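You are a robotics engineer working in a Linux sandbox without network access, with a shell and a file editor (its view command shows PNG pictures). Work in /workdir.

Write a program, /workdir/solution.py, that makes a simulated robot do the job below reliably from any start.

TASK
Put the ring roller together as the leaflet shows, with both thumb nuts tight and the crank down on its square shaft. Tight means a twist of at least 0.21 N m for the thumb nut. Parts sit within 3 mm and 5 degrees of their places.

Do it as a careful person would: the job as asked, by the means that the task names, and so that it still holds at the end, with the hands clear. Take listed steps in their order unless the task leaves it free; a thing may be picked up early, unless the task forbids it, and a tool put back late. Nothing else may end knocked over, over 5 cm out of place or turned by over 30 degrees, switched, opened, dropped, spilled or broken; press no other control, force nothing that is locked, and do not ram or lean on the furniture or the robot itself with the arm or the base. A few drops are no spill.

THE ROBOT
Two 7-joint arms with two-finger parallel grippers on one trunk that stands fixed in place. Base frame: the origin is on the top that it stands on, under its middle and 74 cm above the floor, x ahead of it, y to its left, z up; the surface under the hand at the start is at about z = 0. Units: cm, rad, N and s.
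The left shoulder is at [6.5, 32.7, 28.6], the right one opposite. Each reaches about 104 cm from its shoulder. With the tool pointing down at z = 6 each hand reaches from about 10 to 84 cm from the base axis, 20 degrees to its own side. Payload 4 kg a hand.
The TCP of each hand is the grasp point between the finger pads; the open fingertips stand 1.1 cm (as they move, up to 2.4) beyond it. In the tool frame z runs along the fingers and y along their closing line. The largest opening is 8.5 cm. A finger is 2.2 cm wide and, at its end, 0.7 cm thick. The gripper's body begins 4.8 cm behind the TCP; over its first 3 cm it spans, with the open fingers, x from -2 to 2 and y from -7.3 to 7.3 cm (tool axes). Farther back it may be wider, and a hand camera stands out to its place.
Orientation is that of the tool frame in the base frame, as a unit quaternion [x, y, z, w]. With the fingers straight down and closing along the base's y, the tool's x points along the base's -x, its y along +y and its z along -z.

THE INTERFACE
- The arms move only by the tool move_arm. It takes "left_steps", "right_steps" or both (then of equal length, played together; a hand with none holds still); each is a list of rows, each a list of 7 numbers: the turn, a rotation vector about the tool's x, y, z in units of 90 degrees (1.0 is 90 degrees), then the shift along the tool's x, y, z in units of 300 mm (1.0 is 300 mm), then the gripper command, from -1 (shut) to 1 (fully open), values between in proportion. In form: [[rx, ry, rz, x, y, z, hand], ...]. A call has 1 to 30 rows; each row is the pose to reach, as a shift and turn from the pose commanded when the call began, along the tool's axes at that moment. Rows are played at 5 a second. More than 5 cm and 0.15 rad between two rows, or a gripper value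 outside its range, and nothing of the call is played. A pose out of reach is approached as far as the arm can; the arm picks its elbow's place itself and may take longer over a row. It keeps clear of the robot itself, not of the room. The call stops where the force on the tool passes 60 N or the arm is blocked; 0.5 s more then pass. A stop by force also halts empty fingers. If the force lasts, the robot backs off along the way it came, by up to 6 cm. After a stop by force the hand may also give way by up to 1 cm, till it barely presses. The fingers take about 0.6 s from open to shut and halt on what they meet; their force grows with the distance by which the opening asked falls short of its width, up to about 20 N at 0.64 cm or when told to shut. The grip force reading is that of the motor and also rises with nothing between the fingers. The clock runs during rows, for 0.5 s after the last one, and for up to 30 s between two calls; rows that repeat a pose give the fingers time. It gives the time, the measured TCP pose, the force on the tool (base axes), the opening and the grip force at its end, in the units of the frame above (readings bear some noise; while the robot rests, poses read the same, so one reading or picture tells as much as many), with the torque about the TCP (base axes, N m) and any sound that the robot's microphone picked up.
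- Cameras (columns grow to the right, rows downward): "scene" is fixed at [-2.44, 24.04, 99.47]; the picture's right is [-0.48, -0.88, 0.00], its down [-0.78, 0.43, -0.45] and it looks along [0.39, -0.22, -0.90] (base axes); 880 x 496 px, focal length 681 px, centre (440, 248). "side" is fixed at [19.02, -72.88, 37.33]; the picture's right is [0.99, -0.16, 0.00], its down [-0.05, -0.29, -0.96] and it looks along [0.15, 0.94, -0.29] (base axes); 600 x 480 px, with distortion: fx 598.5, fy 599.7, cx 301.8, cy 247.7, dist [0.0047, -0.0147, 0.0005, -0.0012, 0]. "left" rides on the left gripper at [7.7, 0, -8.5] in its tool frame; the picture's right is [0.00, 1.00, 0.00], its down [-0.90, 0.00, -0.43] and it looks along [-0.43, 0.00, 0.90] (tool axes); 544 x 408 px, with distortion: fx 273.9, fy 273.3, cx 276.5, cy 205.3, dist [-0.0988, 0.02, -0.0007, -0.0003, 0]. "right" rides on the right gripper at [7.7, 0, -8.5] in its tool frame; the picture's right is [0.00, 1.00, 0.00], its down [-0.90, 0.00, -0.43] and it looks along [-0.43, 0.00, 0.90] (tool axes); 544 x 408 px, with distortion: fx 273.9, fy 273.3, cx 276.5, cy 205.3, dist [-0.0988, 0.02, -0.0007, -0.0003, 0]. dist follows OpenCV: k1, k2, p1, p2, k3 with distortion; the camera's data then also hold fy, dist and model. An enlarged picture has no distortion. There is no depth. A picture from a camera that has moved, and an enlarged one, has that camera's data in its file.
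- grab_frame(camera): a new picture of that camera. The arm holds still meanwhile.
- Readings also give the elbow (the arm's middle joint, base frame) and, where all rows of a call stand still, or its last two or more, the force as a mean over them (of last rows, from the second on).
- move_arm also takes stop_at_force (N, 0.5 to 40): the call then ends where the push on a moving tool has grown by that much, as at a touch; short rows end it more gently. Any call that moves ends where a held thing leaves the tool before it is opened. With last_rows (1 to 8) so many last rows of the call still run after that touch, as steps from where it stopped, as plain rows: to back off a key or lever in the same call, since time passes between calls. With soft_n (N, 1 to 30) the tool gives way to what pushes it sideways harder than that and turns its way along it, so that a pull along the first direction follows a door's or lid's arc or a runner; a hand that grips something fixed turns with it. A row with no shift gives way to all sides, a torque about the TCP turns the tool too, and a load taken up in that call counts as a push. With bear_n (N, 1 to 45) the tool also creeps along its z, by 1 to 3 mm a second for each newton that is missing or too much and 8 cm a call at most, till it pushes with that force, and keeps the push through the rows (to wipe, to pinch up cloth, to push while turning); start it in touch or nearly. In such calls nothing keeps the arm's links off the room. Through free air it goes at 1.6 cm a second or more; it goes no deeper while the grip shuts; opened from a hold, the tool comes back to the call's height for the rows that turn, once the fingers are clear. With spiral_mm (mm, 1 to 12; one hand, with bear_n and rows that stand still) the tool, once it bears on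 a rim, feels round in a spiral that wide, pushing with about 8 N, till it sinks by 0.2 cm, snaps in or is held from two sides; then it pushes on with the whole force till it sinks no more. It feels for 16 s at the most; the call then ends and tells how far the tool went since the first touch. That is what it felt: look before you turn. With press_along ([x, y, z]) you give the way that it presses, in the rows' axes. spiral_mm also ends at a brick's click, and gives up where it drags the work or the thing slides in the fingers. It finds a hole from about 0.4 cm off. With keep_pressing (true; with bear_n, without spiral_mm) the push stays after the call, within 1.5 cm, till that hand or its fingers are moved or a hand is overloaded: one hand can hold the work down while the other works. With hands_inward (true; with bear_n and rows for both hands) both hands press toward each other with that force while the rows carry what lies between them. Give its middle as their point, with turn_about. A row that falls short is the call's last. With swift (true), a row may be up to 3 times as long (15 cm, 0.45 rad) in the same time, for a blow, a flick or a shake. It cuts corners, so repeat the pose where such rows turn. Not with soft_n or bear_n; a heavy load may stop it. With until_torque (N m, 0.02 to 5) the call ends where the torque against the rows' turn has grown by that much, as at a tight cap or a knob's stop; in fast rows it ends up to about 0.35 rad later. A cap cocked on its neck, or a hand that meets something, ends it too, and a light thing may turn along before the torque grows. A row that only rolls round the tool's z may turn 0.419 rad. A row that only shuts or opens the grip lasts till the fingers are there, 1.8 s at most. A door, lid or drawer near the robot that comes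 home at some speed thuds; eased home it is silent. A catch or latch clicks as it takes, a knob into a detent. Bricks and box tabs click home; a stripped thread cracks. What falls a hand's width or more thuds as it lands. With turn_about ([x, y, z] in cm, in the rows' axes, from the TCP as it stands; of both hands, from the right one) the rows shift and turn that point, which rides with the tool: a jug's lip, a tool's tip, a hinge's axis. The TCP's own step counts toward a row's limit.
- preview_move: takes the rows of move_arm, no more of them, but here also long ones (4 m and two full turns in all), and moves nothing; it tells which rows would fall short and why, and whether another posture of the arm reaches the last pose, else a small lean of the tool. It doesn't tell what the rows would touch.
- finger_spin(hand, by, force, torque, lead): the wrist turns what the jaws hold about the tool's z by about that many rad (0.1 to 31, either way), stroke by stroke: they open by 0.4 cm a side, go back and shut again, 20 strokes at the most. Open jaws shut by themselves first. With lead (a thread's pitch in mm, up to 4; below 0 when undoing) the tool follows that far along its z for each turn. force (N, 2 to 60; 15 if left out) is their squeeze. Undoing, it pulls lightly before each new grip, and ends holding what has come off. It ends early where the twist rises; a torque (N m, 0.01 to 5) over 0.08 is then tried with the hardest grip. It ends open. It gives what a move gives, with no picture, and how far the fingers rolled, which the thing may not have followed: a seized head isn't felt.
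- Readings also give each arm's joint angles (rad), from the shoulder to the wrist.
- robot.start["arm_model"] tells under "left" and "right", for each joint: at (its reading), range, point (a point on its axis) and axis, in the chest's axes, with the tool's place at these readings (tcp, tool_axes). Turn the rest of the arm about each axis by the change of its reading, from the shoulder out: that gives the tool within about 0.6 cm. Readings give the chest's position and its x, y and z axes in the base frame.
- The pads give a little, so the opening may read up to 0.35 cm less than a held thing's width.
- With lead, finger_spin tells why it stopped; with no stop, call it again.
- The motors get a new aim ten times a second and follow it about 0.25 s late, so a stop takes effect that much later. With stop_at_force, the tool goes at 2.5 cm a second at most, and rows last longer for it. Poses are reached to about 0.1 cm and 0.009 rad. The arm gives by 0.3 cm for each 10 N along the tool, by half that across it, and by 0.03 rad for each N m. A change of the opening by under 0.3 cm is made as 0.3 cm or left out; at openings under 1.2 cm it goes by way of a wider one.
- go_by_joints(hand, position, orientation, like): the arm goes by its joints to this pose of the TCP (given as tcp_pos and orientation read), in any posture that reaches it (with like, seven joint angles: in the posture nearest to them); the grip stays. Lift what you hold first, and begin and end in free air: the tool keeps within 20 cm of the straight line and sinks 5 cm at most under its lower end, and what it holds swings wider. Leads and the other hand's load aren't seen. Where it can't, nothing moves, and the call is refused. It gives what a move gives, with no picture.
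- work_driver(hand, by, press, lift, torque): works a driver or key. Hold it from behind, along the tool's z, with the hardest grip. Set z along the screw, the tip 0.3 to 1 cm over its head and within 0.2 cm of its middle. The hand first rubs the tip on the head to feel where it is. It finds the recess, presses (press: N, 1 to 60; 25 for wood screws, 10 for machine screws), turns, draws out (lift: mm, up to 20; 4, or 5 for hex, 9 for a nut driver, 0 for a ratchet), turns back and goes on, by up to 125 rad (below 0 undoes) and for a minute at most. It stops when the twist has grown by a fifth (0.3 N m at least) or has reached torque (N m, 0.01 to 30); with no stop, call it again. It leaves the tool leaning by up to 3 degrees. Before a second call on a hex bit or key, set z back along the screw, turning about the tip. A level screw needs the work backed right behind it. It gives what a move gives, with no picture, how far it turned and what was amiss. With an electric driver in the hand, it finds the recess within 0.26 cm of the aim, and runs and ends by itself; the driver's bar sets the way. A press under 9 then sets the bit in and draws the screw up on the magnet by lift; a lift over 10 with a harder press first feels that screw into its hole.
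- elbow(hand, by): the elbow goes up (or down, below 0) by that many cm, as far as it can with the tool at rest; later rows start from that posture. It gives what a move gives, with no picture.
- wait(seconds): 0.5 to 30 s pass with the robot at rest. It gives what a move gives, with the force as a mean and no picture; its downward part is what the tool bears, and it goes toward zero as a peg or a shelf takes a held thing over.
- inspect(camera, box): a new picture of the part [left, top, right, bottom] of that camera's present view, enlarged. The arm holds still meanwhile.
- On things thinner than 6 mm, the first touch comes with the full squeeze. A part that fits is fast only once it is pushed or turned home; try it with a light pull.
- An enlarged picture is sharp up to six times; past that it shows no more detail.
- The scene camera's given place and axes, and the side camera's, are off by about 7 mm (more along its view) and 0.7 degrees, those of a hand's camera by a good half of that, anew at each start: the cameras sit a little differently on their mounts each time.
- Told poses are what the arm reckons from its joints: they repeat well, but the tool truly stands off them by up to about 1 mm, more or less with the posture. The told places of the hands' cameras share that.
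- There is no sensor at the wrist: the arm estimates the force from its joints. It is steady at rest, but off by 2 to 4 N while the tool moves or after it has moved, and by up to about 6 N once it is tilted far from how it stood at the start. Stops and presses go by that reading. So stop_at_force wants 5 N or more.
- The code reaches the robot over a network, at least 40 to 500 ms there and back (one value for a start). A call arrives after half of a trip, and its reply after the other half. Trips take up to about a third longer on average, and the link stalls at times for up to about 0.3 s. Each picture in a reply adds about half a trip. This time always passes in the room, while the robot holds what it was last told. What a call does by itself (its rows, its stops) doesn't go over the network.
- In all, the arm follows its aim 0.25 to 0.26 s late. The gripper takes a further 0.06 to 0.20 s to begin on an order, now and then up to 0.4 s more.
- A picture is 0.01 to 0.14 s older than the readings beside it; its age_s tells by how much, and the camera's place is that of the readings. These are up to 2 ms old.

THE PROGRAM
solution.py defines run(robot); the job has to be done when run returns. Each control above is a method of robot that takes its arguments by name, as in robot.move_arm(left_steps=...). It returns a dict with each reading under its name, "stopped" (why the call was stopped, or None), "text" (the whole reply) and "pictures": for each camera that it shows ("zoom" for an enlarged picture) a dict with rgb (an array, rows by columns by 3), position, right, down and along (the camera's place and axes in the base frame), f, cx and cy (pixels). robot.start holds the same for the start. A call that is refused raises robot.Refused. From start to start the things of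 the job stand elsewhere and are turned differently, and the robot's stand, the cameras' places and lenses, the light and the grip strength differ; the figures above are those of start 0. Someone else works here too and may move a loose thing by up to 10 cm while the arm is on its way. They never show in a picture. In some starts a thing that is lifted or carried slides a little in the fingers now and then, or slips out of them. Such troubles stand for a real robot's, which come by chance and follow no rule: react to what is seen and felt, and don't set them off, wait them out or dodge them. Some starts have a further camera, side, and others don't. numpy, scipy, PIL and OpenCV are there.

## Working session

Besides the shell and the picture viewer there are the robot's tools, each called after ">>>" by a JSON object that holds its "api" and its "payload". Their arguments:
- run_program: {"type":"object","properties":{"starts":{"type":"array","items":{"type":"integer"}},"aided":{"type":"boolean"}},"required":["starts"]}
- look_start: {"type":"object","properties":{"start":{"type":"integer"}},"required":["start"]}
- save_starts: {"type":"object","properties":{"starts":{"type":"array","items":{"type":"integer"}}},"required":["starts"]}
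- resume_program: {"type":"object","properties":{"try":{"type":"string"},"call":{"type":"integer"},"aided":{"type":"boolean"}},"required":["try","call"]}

Start 0 reads:
clock: 0.0
left_tcp_pos: [38.17, 25.79, 35.36]
left_orientation: [0.0, 1.0, 0.0, 0.002]
left_force: [0.0, 0.0, 0.0]
left_moment: [0.0, 0.0, 0.0]
left_gripper_width: 8.5
left_grasp_force: 0.1
left_joint angles: [2.105, -0.475, 1.346, 1.695, 0.464, 1.559, 2.353]
left_elbow: [16.4, 48.51, 66.3]
right_tcp_pos: [45.1, -8.97, 28.23]
right_orientation: [0.0, 1.0, 0.0, 0.0]
right_force: [0.0, 0.0, 0.0]
right_moment: [0.0, 0.0, 0.0]
right_gripper_width: 8.5
right_grasp_force: 0.1
right_joint angles: [0.202, 0.433, -0.527, 1.45, 0.22, 1.318, 2.398]
right_elbow: [23.1, -30.1, 66.89]
chest position: [-0.02, 0.0, 28.57]
chest axes: [[1.0, 0.0004, 0.0], [-0.0004, 1.0, 0.0], [0.0, 0.0, 1.0]]
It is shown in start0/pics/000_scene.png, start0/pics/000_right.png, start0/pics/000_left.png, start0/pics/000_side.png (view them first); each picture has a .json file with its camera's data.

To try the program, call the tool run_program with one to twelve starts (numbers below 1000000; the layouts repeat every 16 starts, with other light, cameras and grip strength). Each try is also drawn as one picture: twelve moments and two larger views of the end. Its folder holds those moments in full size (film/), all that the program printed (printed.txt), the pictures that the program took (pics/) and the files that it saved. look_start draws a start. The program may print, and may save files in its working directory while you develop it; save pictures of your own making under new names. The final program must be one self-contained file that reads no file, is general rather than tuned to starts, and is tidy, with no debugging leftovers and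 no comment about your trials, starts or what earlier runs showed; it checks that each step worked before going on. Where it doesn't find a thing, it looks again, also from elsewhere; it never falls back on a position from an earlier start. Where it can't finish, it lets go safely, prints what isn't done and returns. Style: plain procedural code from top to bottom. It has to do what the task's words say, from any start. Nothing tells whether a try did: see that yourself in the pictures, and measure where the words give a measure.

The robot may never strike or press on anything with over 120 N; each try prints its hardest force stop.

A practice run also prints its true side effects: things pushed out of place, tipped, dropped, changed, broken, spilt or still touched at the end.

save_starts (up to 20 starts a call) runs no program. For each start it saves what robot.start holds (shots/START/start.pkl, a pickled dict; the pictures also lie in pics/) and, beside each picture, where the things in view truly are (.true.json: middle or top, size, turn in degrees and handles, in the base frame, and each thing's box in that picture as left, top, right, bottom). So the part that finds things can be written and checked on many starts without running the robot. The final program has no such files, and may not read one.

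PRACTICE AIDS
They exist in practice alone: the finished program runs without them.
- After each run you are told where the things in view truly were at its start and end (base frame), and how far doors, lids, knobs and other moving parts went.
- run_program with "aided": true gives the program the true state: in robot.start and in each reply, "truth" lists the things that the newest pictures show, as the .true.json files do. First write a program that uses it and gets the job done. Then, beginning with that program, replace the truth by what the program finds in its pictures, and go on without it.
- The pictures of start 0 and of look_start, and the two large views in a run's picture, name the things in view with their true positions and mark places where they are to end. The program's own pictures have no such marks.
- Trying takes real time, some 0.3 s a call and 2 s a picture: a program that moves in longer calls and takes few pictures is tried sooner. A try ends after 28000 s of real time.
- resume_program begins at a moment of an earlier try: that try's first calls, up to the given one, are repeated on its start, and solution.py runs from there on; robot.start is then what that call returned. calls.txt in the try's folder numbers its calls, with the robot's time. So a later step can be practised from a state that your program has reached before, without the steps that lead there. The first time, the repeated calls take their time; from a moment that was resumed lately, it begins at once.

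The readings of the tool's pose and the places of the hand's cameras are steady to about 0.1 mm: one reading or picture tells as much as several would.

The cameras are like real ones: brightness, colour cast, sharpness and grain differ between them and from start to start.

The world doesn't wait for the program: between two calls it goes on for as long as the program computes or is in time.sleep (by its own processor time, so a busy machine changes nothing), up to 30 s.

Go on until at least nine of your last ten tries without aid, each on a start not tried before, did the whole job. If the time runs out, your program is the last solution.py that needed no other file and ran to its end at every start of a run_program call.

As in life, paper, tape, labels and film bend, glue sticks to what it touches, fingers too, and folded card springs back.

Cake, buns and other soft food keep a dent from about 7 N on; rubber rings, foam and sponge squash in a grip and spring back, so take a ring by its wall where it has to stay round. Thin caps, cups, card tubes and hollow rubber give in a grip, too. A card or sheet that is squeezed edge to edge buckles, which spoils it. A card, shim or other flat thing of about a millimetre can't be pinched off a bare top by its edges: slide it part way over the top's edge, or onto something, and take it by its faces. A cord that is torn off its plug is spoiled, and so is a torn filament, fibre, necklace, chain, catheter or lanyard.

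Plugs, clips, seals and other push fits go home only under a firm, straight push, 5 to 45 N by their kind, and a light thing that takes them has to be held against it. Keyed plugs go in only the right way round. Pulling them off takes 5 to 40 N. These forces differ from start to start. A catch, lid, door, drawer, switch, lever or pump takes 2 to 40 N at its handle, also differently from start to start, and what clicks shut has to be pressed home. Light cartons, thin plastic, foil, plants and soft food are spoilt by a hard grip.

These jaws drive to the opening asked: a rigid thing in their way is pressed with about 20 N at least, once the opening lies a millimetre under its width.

```bash
cd /workdir; ls -laR . | head -50; cat start0/pics/*.json; nproc; free -g; python3 -V; pip list 2>/dev/null
```

```text
.:
total 16
drwxr-xr-x  4 agent agent 4096 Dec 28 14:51 .
drwxr-xr-x 22 root  root  4096 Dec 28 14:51 ..
drwxr-xr-x  2 agent agent 4096 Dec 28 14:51 pics
drwxr-xr-x  3 agent agent 4096 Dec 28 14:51 start0

./pics:
total 8
drwxr-xr-x 2 agent agent 4096 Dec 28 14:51 .
drwxr-xr-x 4 agent agent 4096 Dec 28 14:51 ..

./start0:
total 12
drwxr-xr-x 3 agent agent 4096 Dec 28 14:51 .
drwxr-xr-x 4 agent agent 4096 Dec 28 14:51 ..
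drwxr-xr-x 2 agent agent 4096 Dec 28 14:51 pics

./start0/pics:
total 1704
drwxr-xr-x 2 agent agent   4096 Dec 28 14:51 .
drwxr-xr-x 3 agent agent   4096 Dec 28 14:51 ..
-rw-r--r-- 1 agent agent    269 Jan  1  1970 000_left.json
-rw-r--r-- 1 agent agent 289876 Jan  1  1970 000_left.png
-rw-r--r-- 1 agent agent    268 Jan  1  1970 000_right.json
-rw-r--r-- 1 agent agent 320785 Jan  1  1970 000_right.png
-rw-r--r-- 1 agent agent    195 Jan  1  1970 000_scene.json
-rw-r--r-- 1 agent agent 625960 Jan  1  1970 000_scene.png
-rw-r--r-- 1 agent agent    274 Jan  1  1970 000_side.json
-rw-r--r-- 1 agent agent 476022 Jan  1  1970 000_side.png
{"position": [30.54, 25.92, 43.89], "right": [-0.0007, 1.0, 0.0006], "down": [0.9008, 0.0004, 0.4342], "along": [0.4342, 0.0007, -0.9008], "f": 273.9, "cx": 276.5, "cy": 205.3, "fy": 273.3, "dist": [-0.0988, 0.02, -0.0007, -0.0003, 0], "model": "radial", "age_s": 0.04}{"position": [37.39, -8.9, 36.72], "right": [-0.0015, 1.0, 0.001], "down": [0.9022, 0.0009, 0.4314], "along": [0.4314, 0.0015, -0.9022], "f": 273.9, "cx": 276.5, "cy": 205.3, "fy": 273.3, "dist": [-0.0988, 0.02, -0.0007, -0.0003, 0], "model": "radial", "age_s": 0.028}{"position": [-2.44, 24.04, 99.47], "right": [-0.4825, -0.8759, 0.0], "down": [-0.784, 0.4319, -0.4459], "along": [0.3906, -0.2152, -0.8951], "f": 681.4, "cx": 440.0, "cy": 248.0, "age_s": 0.119}{"position": [19.02, -72.88, 37.33], "right": [0.9875, -0.1578, 0.0], "down": [-0.046, -0.2881, -0.9565], "along": [0.1509, 0.9445, -0.2918], "f": 598.5, "cx": 301.8, "cy": 247.7, "fy": 599.7, "dist": [0.0047, -0.0147, 0.0005, -0.0012, 0], "model": "radial", "age_s": 0.071}2
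               total        used        free      shared  buff/cache   available
Mem:               3           0           3           0           0           3
Swap:              0           0           0
Python 3.13.15
```

View /workdir/start0/pics/000_scene.png

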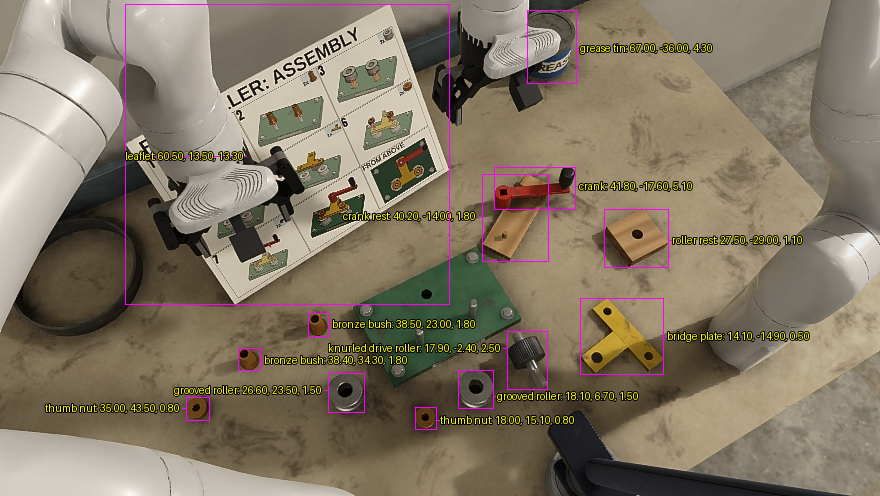

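View /workdir/start0/pics/000_right.png

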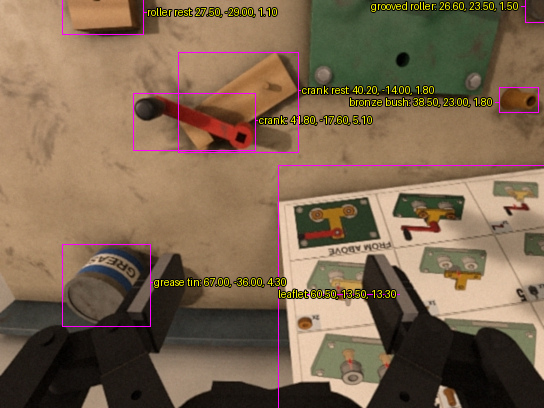

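View /workdir/start0/pics/000_left.png

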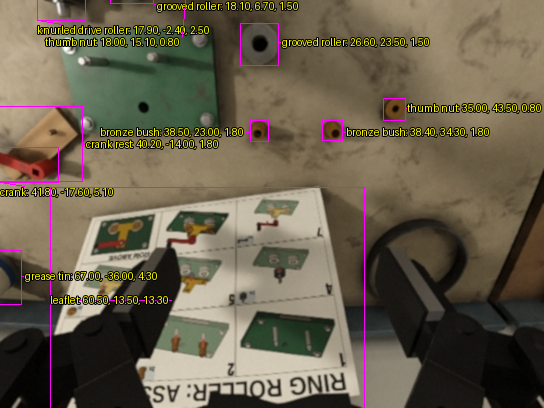

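View /workdir/start0/pics/000_side.png

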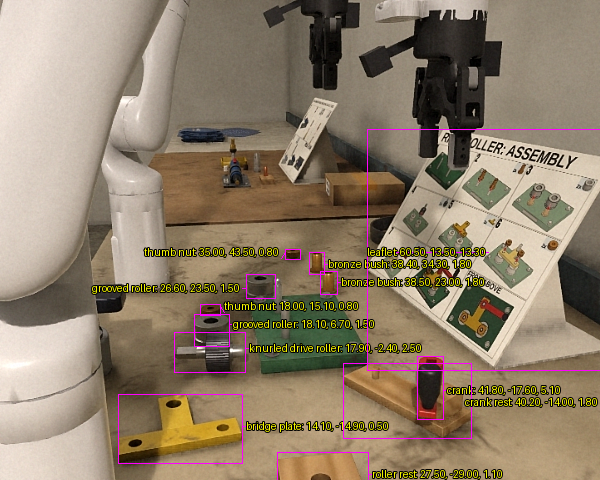

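>>> {"api": "save_starts", "payload": {"starts": [0,1,2,3,4,5,6,7,8,9,10,11,12,13,14,15]}}

```text
shots/0: start.pkl, pics/000_scene.true.json, pics/000_right.true.json, pics/000_left.true.json, pics/000_side.true.json
shots/1: start.pkl, pics/000_scene.true.json, pics/000_right.true.json, pics/000_left.true.json, pics/000_side.true.json
shots/2: start.pkl, pics/000_scene.true.json, pics/000_right.true.json, pics/000_left.true.json, pics/000_side.true.json
shots/3: start.pkl, pics/000_scene.true.json, pics/000_right.true.json, pics/000_left.true.json, pics/000_side.true.json
shots/4: start.pkl, pics/000_scene.true.json, pics/000_right.true.json, pics/000_left.true.json, pics/000_side.true.json
shots/5: start.pkl, pics/000_scene.true.json, pics/000_right.true.json, pics/000_left.true.json, pics/000_side.true.json
shots/6: start.pkl, pics/000_scene.true.json, pics/000_right.true.json, pics/000_left.true.json, pics/000_side.true.json
shots/7: start.pkl, pics/000_scene.true.json, pics/000_right.true.json, pics/000_left.true.json, pics/000_side.true.json
shots/8: start.pkl, pics/000_scene.true.json, pics/000_right.true.json, pics/000_left.true.json, pics/000_side.true.json
shots/9: start.pkl, pics/000_scene.true.json, pics/000_right.true.json, pics/000_left.true.json, pics/000_side.true.json
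shots/10: start.pkl, pics/000_scene.true.json, pics/000_right.true.json, pics/000_left.true.json, pics/000_side.true.json
shots/11: start.pkl, pics/000_scene.true.json, pics/000_right.true.json, pics/000_left.true.json, pics/000_side.true.json
shots/12: start.pkl, pics/000_scene.true.json, pics/000_right.true.json, pics/000_left.true.json, pics/000_side.true.json
shots/13: start.pkl, pics/000_scene.true.json, pics/000_right.true.json, pics/000_left.true.json, pics/000_side.true.json
shots/14: start.pkl, pics/000_scene.true.json, pics/000_right.true.json, pics/000_left.true.json, pics/000_side.true.json
shots/15: start.pkl, pics/000_scene.true.json, pics/000_right.true.json, pics/000_left.true.json, pics/000_side.true.json
```

>>> {"api": "look_start", "payload": {"start": 1}}

```text
clock: 0.0
left_tcp_pos: [39.3, 23.79, 34.94]
left_orientation: [0.0, 1.0, 0.001, -0.001]
left_force: [0.0, 0.0, 0.0]
left_moment: [0.0, 0.0, 0.0]
left_gripper_width: 8.53
left_grasp_force: 0.0
left_joint angles: [-0.016, 0.098, -0.314, 1.625, 0.031, 1.426, 2.84]
left_elbow: [9.9, 33.59, 70.5]
right_tcp_pos: [45.06, -9.2, 31.54]
right_orientation: [-0.001, 1.0, 0.0, 0.0]
right_force: [0.0, 0.0, 0.0]
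right_moment: [0.0, 0.0, 0.0]
right_gripper_width: 8.53
right_grasp_force: 0.0
right_joint angles: [0.274, 0.391, -0.412, 1.377, 0.155, 1.405, 2.459]
right_elbow: [21.41, -29.3, 67.6]
chest position: [-0.01, 0.0, 28.57]
chest axes: [[1.0, 0.0004, 0.0], [-0.0004, 1.0, 0.0], [0.0, 0.0, 1.0]]
pictures: runs/002_start1/pics/000_scene.png, runs/002_start1/pics/000_right.png, runs/002_start1/pics/000_left.png, runs/002_start1/pics/000_side.png
```

```bash
cd /workdir; cat shots/0/pics/000_scene.true.json; echo; ls shots/0/pics; python3 -c "
import pickle
d=pickle.load(open('shots/0/start.pkl','rb'))
for k,v in d.items():
    if k=='pictures':
        for c,p in v.items(): print(c,{a:(b if a!='rgb' else b.shape) for a,b in p.items()})
    else: print(k,repr(v))
import cv2,scipy,numpy,PIL;print(cv2.__version__,scipy.__version__,numpy.__version__)
"; python3 -c "import matplotlib" ; python3 -c "import mujoco"; python3 -c "import torch"; python3 -c "import sklearn"; which gcc g++
```

```text
{"time_s": 0.0, "things": [{"name": "bronze bush", "centre": [38.4, 34.3, 1.8], "size": [2.9, 2.9, 3.5], "yaw": 13.0, "tilt": 0, "foot_top_z": [0.0, 3.5], "box": [238, 348, 260, 370]}, {"name": "grooved roller", "centre": [18.1, 6.7, 1.5], "size": [5.0, 5.0, 3.0], "yaw": 41.0, "tilt": 0, "foot_top_z": [0.0, 3.0], "box": [458, 370, 493, 408]}, {"name": "bronze bush", "centre": [38.5, 23.0, 1.8], "size": [2.9, 2.9, 3.5], "yaw": 132.0, "tilt": 0, "foot_top_z": [0.0, 3.5], "box": [308, 313, 328, 336]}, {"name": "grooved roller", "centre": [26.6, 23.5, 1.5], "size": [5.0, 5.0, 3.0], "yaw": 37.0, "tilt": 0, "foot_top_z": [0.0, 3.0], "box": [328, 373, 364, 412]}, {"name": "knurled drive roller", "centre": [17.9, -2.4, 2.5], "size": [5.0, 5.0, 8.9], "yaw": 85.0, "tilt": 90, "foot_top_z": [-0.9, 5.8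], "box": [507, 331, 547, 389]}, {"name": "bridge plate", "centre": [14.1, -14.9, 0.5], "size": [12.4, 9.7, 1.0], "yaw": 9.0, "tilt": 0, "foot_top_z": [0.0, 1.0], "box": [580, 298, 663, 374]}, {"name": "crank", "centre": [41.8, -17.6, 5.1], "size": [12.6, 2.8, 7.8], "yaw": -112.0, "tilt": 0, "foot_top_z": [1.2, 9.0], "box": [494, 167, 575, 209]}, {"name": "thumb nut", "centre": [35.0, 43.5, 0.8], "size": [3.0, 3.0, 1.5], "yaw": -82.0, "tilt": 0, "foot_top_z": [0.0, 1.5], "box": [186, 397, 209, 420]}, {"name": "thumb nut", "centre": [18.0, 15.1, 0.8], "size": [3.0, 3.0, 1.5], "yaw": 177.0, "tilt": 0, "foot_top_z": [0.0, 1.5], "box": [415, 407, 436, 429]}, {"name": "crank rest", "centre": [40.2, -14.0, 1.8], "size": [15.0, 5.2, 3.6], "yaw": -58.0, "tilt": 0, "foot_top_z": [0.0, 3.6], "box": [482, 174, 548, 261]}, {"name": "leaflet", "centre": [60.5, 13.5, 13.3], "size": [42.0, 19.3, 26.5], "yaw": -82.0, "tilt": 0, "foot_top_z": [0.0, 26.5], "box": [125, 4, 449, 304]}, {"name": "roller rest", "centre": [27.5, -29.0, 1.1], "size": [7.2, 7.2, 2.2], "yaw": -90.0, "tilt": 0, "foot_top_z": [0.0, 2.2], "box": [604, 209, 668, 267]}, {"name": "grease tin", "centre": [67.0, -36.0, 4.3], "size": [9.9, 9.9, 8.5], "yaw": -102.0, "tilt": 0, "foot_top_z": [0.0, 8.5], "box": [527, 10, 576, 83]}]}
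000_left.json
000_left.png
000_left.true.json
000_right.json
000_right.png
000_right.true.json
000_scene.json
000_scene.png
000_scene.true.json
000_side.json
000_side.png
000_side.true.json
stopped None
text 'clock: 0.0\nleft_tcp_pos: [38.17, 25.79, 35.36]\nleft_orientation: [0.0, 1.0, 0.0, 0.002]\nleft_force: [0.0, 0.0, 0.0]\nleft_moment: [0.0, 0.0, 0.0]\nleft_gripper_width: 8.5\nleft_grasp_force: 0.1\nleft_joint angles: [2.105, -0.475, 1.346, 1.695, 0.464, 1.559, 2.353]\nleft_elbow: [16.4, 48.51, 66.3]\nright_tcp_pos: [45.1, -8.97, 28.23]\nright_orientation: [0.0, 1.0, 0.0, 0.0]\nright_force: [0.0, 0.0, 0.0]\nright_moment: [0.0, 0.0, 0.0]\nright_gripper_width: 8.5\nright_grasp_force: 0.1\nright_joint angles: [0.202, 0.433, -0.527, 1.45, 0.22, 1.318, 2.398]\nright_elbow: [23.1, -30.1, 66.89]\nchest position: [-0.02, 0.0, 28.57]\nchest axes: [[1.0, 0.0004, 0.0], [-0.0004, 1.0, 0.0], [0.0, 0.0, 1.0]]'
clock 0.0
left_tcp_pos [38.17, 25.79, 35.36]
left_orientation [0.0, 1.0, 0.0, 0.002]
left_force [0.0, 0.0, 0.0]
left_moment [0.0, 0.0, 0.0]
left_gripper_width 8.5
left_grasp_force 0.1
left_joint angles [2.105, -0.475, 1.346, 1.695, 0.464, 1.559, 2.353]
left_elbow [16.4, 48.51, 66.3]
right_tcp_pos [45.1, -8.97, 28.23]
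right_orientation [0.0, 1.0, 0.0, 0.0]
right_force [0.0, 0.0, 0.0]
right_moment [0.0, 0.0, 0.0]
right_gripper_width 8.5
right_grasp_force 0.1
right_joint angles [0.202, 0.433, -0.527, 1.45, 0.22, 1.318, 2.398]
right_elbow [23.1, -30.1, 66.89]
chest position [-0.02, 0.0, 28.57]
chest axes [[1.0, 0.0004, 0.0], [-0.0004, 1.0, 0.0], [0.0, 0.0, 1.0]]
scene {'position': array([-2.44, 24.04, 99.47]), 'right': array([-0.4825, -0.8759,  0.    ]), 'down': array([-0.784 ,  0.4319, -0.4459]), 'along': array([ 0.3906, -0.2152, -0.8951]), 'f': 681.4, 'cx': 440.0, 'cy': 248.0, 'age_s': 0.119, 'rgb': (496, 880, 3)}
right {'position': array([37.39, -8.9 , 36.72]), 'right': array([-0.0015,  1.    ,  0.001 ]), 'down': array([9.022e-01, 9.000e-04, 4.314e-01]), 'along': array([ 0.4314,  0.0015, -0.9022]), 'f': 273.9, 'cx': 276.5, 'cy': 205.3, 'fy': 273.3, 'dist': array([-0.0988,  0.02  , -0.0007, -0.0003,  0.    ]), 'model': 'radial', 'age_s': 0.028, 'rgb': (408, 544, 3)}
left {'position': array([30.54, 25.92, 43.89]), 'right': array([-7.e-04,  1.e+00,  6.e-04]), 'down': array([9.008e-01, 4.000e-04, 4.342e-01]), 'along': array([ 4.342e-01,  7.000e-04, -9.008e-01]), 'f': 273.9, 'cx': 276.5, 'cy': 205.3, 'fy': 273.3, 'dist': array([-0.0988,  0.02  , -0.0007, -0.0003,  0.    ]), 'model': 'radial', 'age_s': 0.04, 'rgb': (408, 544, 3)}
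side {'position': array([ 19.02, -72.88,  37.33]), 'right': array([ 0.9875, -0.1578,  0.    ]), 'down': array([-0.046 , -0.2881, -0.9565]), 'along': array([ 0.1509,  0.9445, -0.2918]), 'f': 598.5, 'cx': 301.8, 'cy': 247.7, 'fy': 599.7, 'dist': array([ 0.0047, -0.0147,  0.0005, -0.0012,  0.    ]), 'model': 'radial', 'age_s': 0.071, 'rgb': (480, 600, 3)}
arm_model {'left': {'at': [2.10522, -0.47456, 1.34635, 1.69437, 0.46356, 1.55945, 2.35235], 'range': [[-3.05433, 3.05433], [-2.19911, 2.19911], [-3.05433, 3.05433], [0.03491, 2.53073], [-3.05433, 3.05433], [-2.04204, 2.04204], [-3.05433, 3.05433]], 'point': [[6.0, 33.0, -12.83], [6.46, 32.73, 0.0], [11.91, 40.67, 18.72], [16.4, 48.54, 37.72], [30.66, 33.33, 37.82], [38.11, 25.79, 37.73], [38.15, 25.77, 20.98]], 'axis': [[0.0, 0.0, -1.0], [0.8605, -0.5094, 0.0], [0.2327, 0.3932, 0.8895], [0.6333, 0.6329, -0.4454], [0.7038, -0.7104, -0.0087], [0.7104, 0.7038, 0.0019], [0.0032, -0.0005, -1.0]], 'slides': [False, False, False, False, False, False, False], 'tcp': [38.19, 25.76, 6.78], 'tool_axes': [[-1.0, 0.0008, -0.0032], [0.0008, 1.0, -0.0005], [0.0032, -0.0005, -1.0]]}, 'right': {'at': [0.20281, 0.43284, -0.52657, 1.44967, 0.21956, 1.31772, 2.39756], 'range': [[-3.05433, 3.05433], [-2.19911, 2.19911], [-3.05433, 3.05433], [0.03491, 2.53073], [-3.05433, 3.05433], [-2.04204, 2.04204], [-3.05433, 3.05433]], 'point': [[6.0, -33.0, -12.83], [6.11, -33.53, 0.0], [14.88, -32.37, 19.1], [23.13, -30.12, 38.33], [37.57, -15.97, 33.25], [45.11, -9.01, 30.6], [45.1, -8.99, 13.86]], 'axis': [[0.0, 0.0, 1.0], [-0.2014, 0.9795, 0.0], [-0.4108, -0.0845, -0.9078], [-0.621, 0.7549, 0.2108], [-0.7122, -0.6558, 0.2503], [-0.6774, 0.7356, 0.0], [-0.0001, -0.0001, 1.0]], 'slides': [False, False, False, False, False, False, False], 'tcp': [45.1, -8.99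, -0.35], 'tool_axes': [[-1.0, -0.0002, -0.0001], [-0.0002, 1.0, 0.0001], [0.0001, 0.0001, -1.0]]}}
4.12.0 1.16.1 2.3.5Traceback (most recent call last):
  File "<string>", line 1, in <module>
    import matplotlib
ModuleNotFoundError: No module named 'matplotlib'
Traceback (most recent call last):
  File "<string>", line 1, in <module>
    import torch
ModuleNotFoundError: No module named 'torch'
Traceback (most recent call last):
  File "<string>", line 1, in <module>
    import sklearn
ModuleNotFoundError: No module named 'sklearn'
which: no gcc in (/usr/local/sbin:/usr/local/bin:/usr/sbin:/usr/bin:/sbin:/bin)
which: no g++ in (/usr/local/sbin:/usr/local/bin:/usr/sbin:/usr/bin:/sbin:/bin)
```

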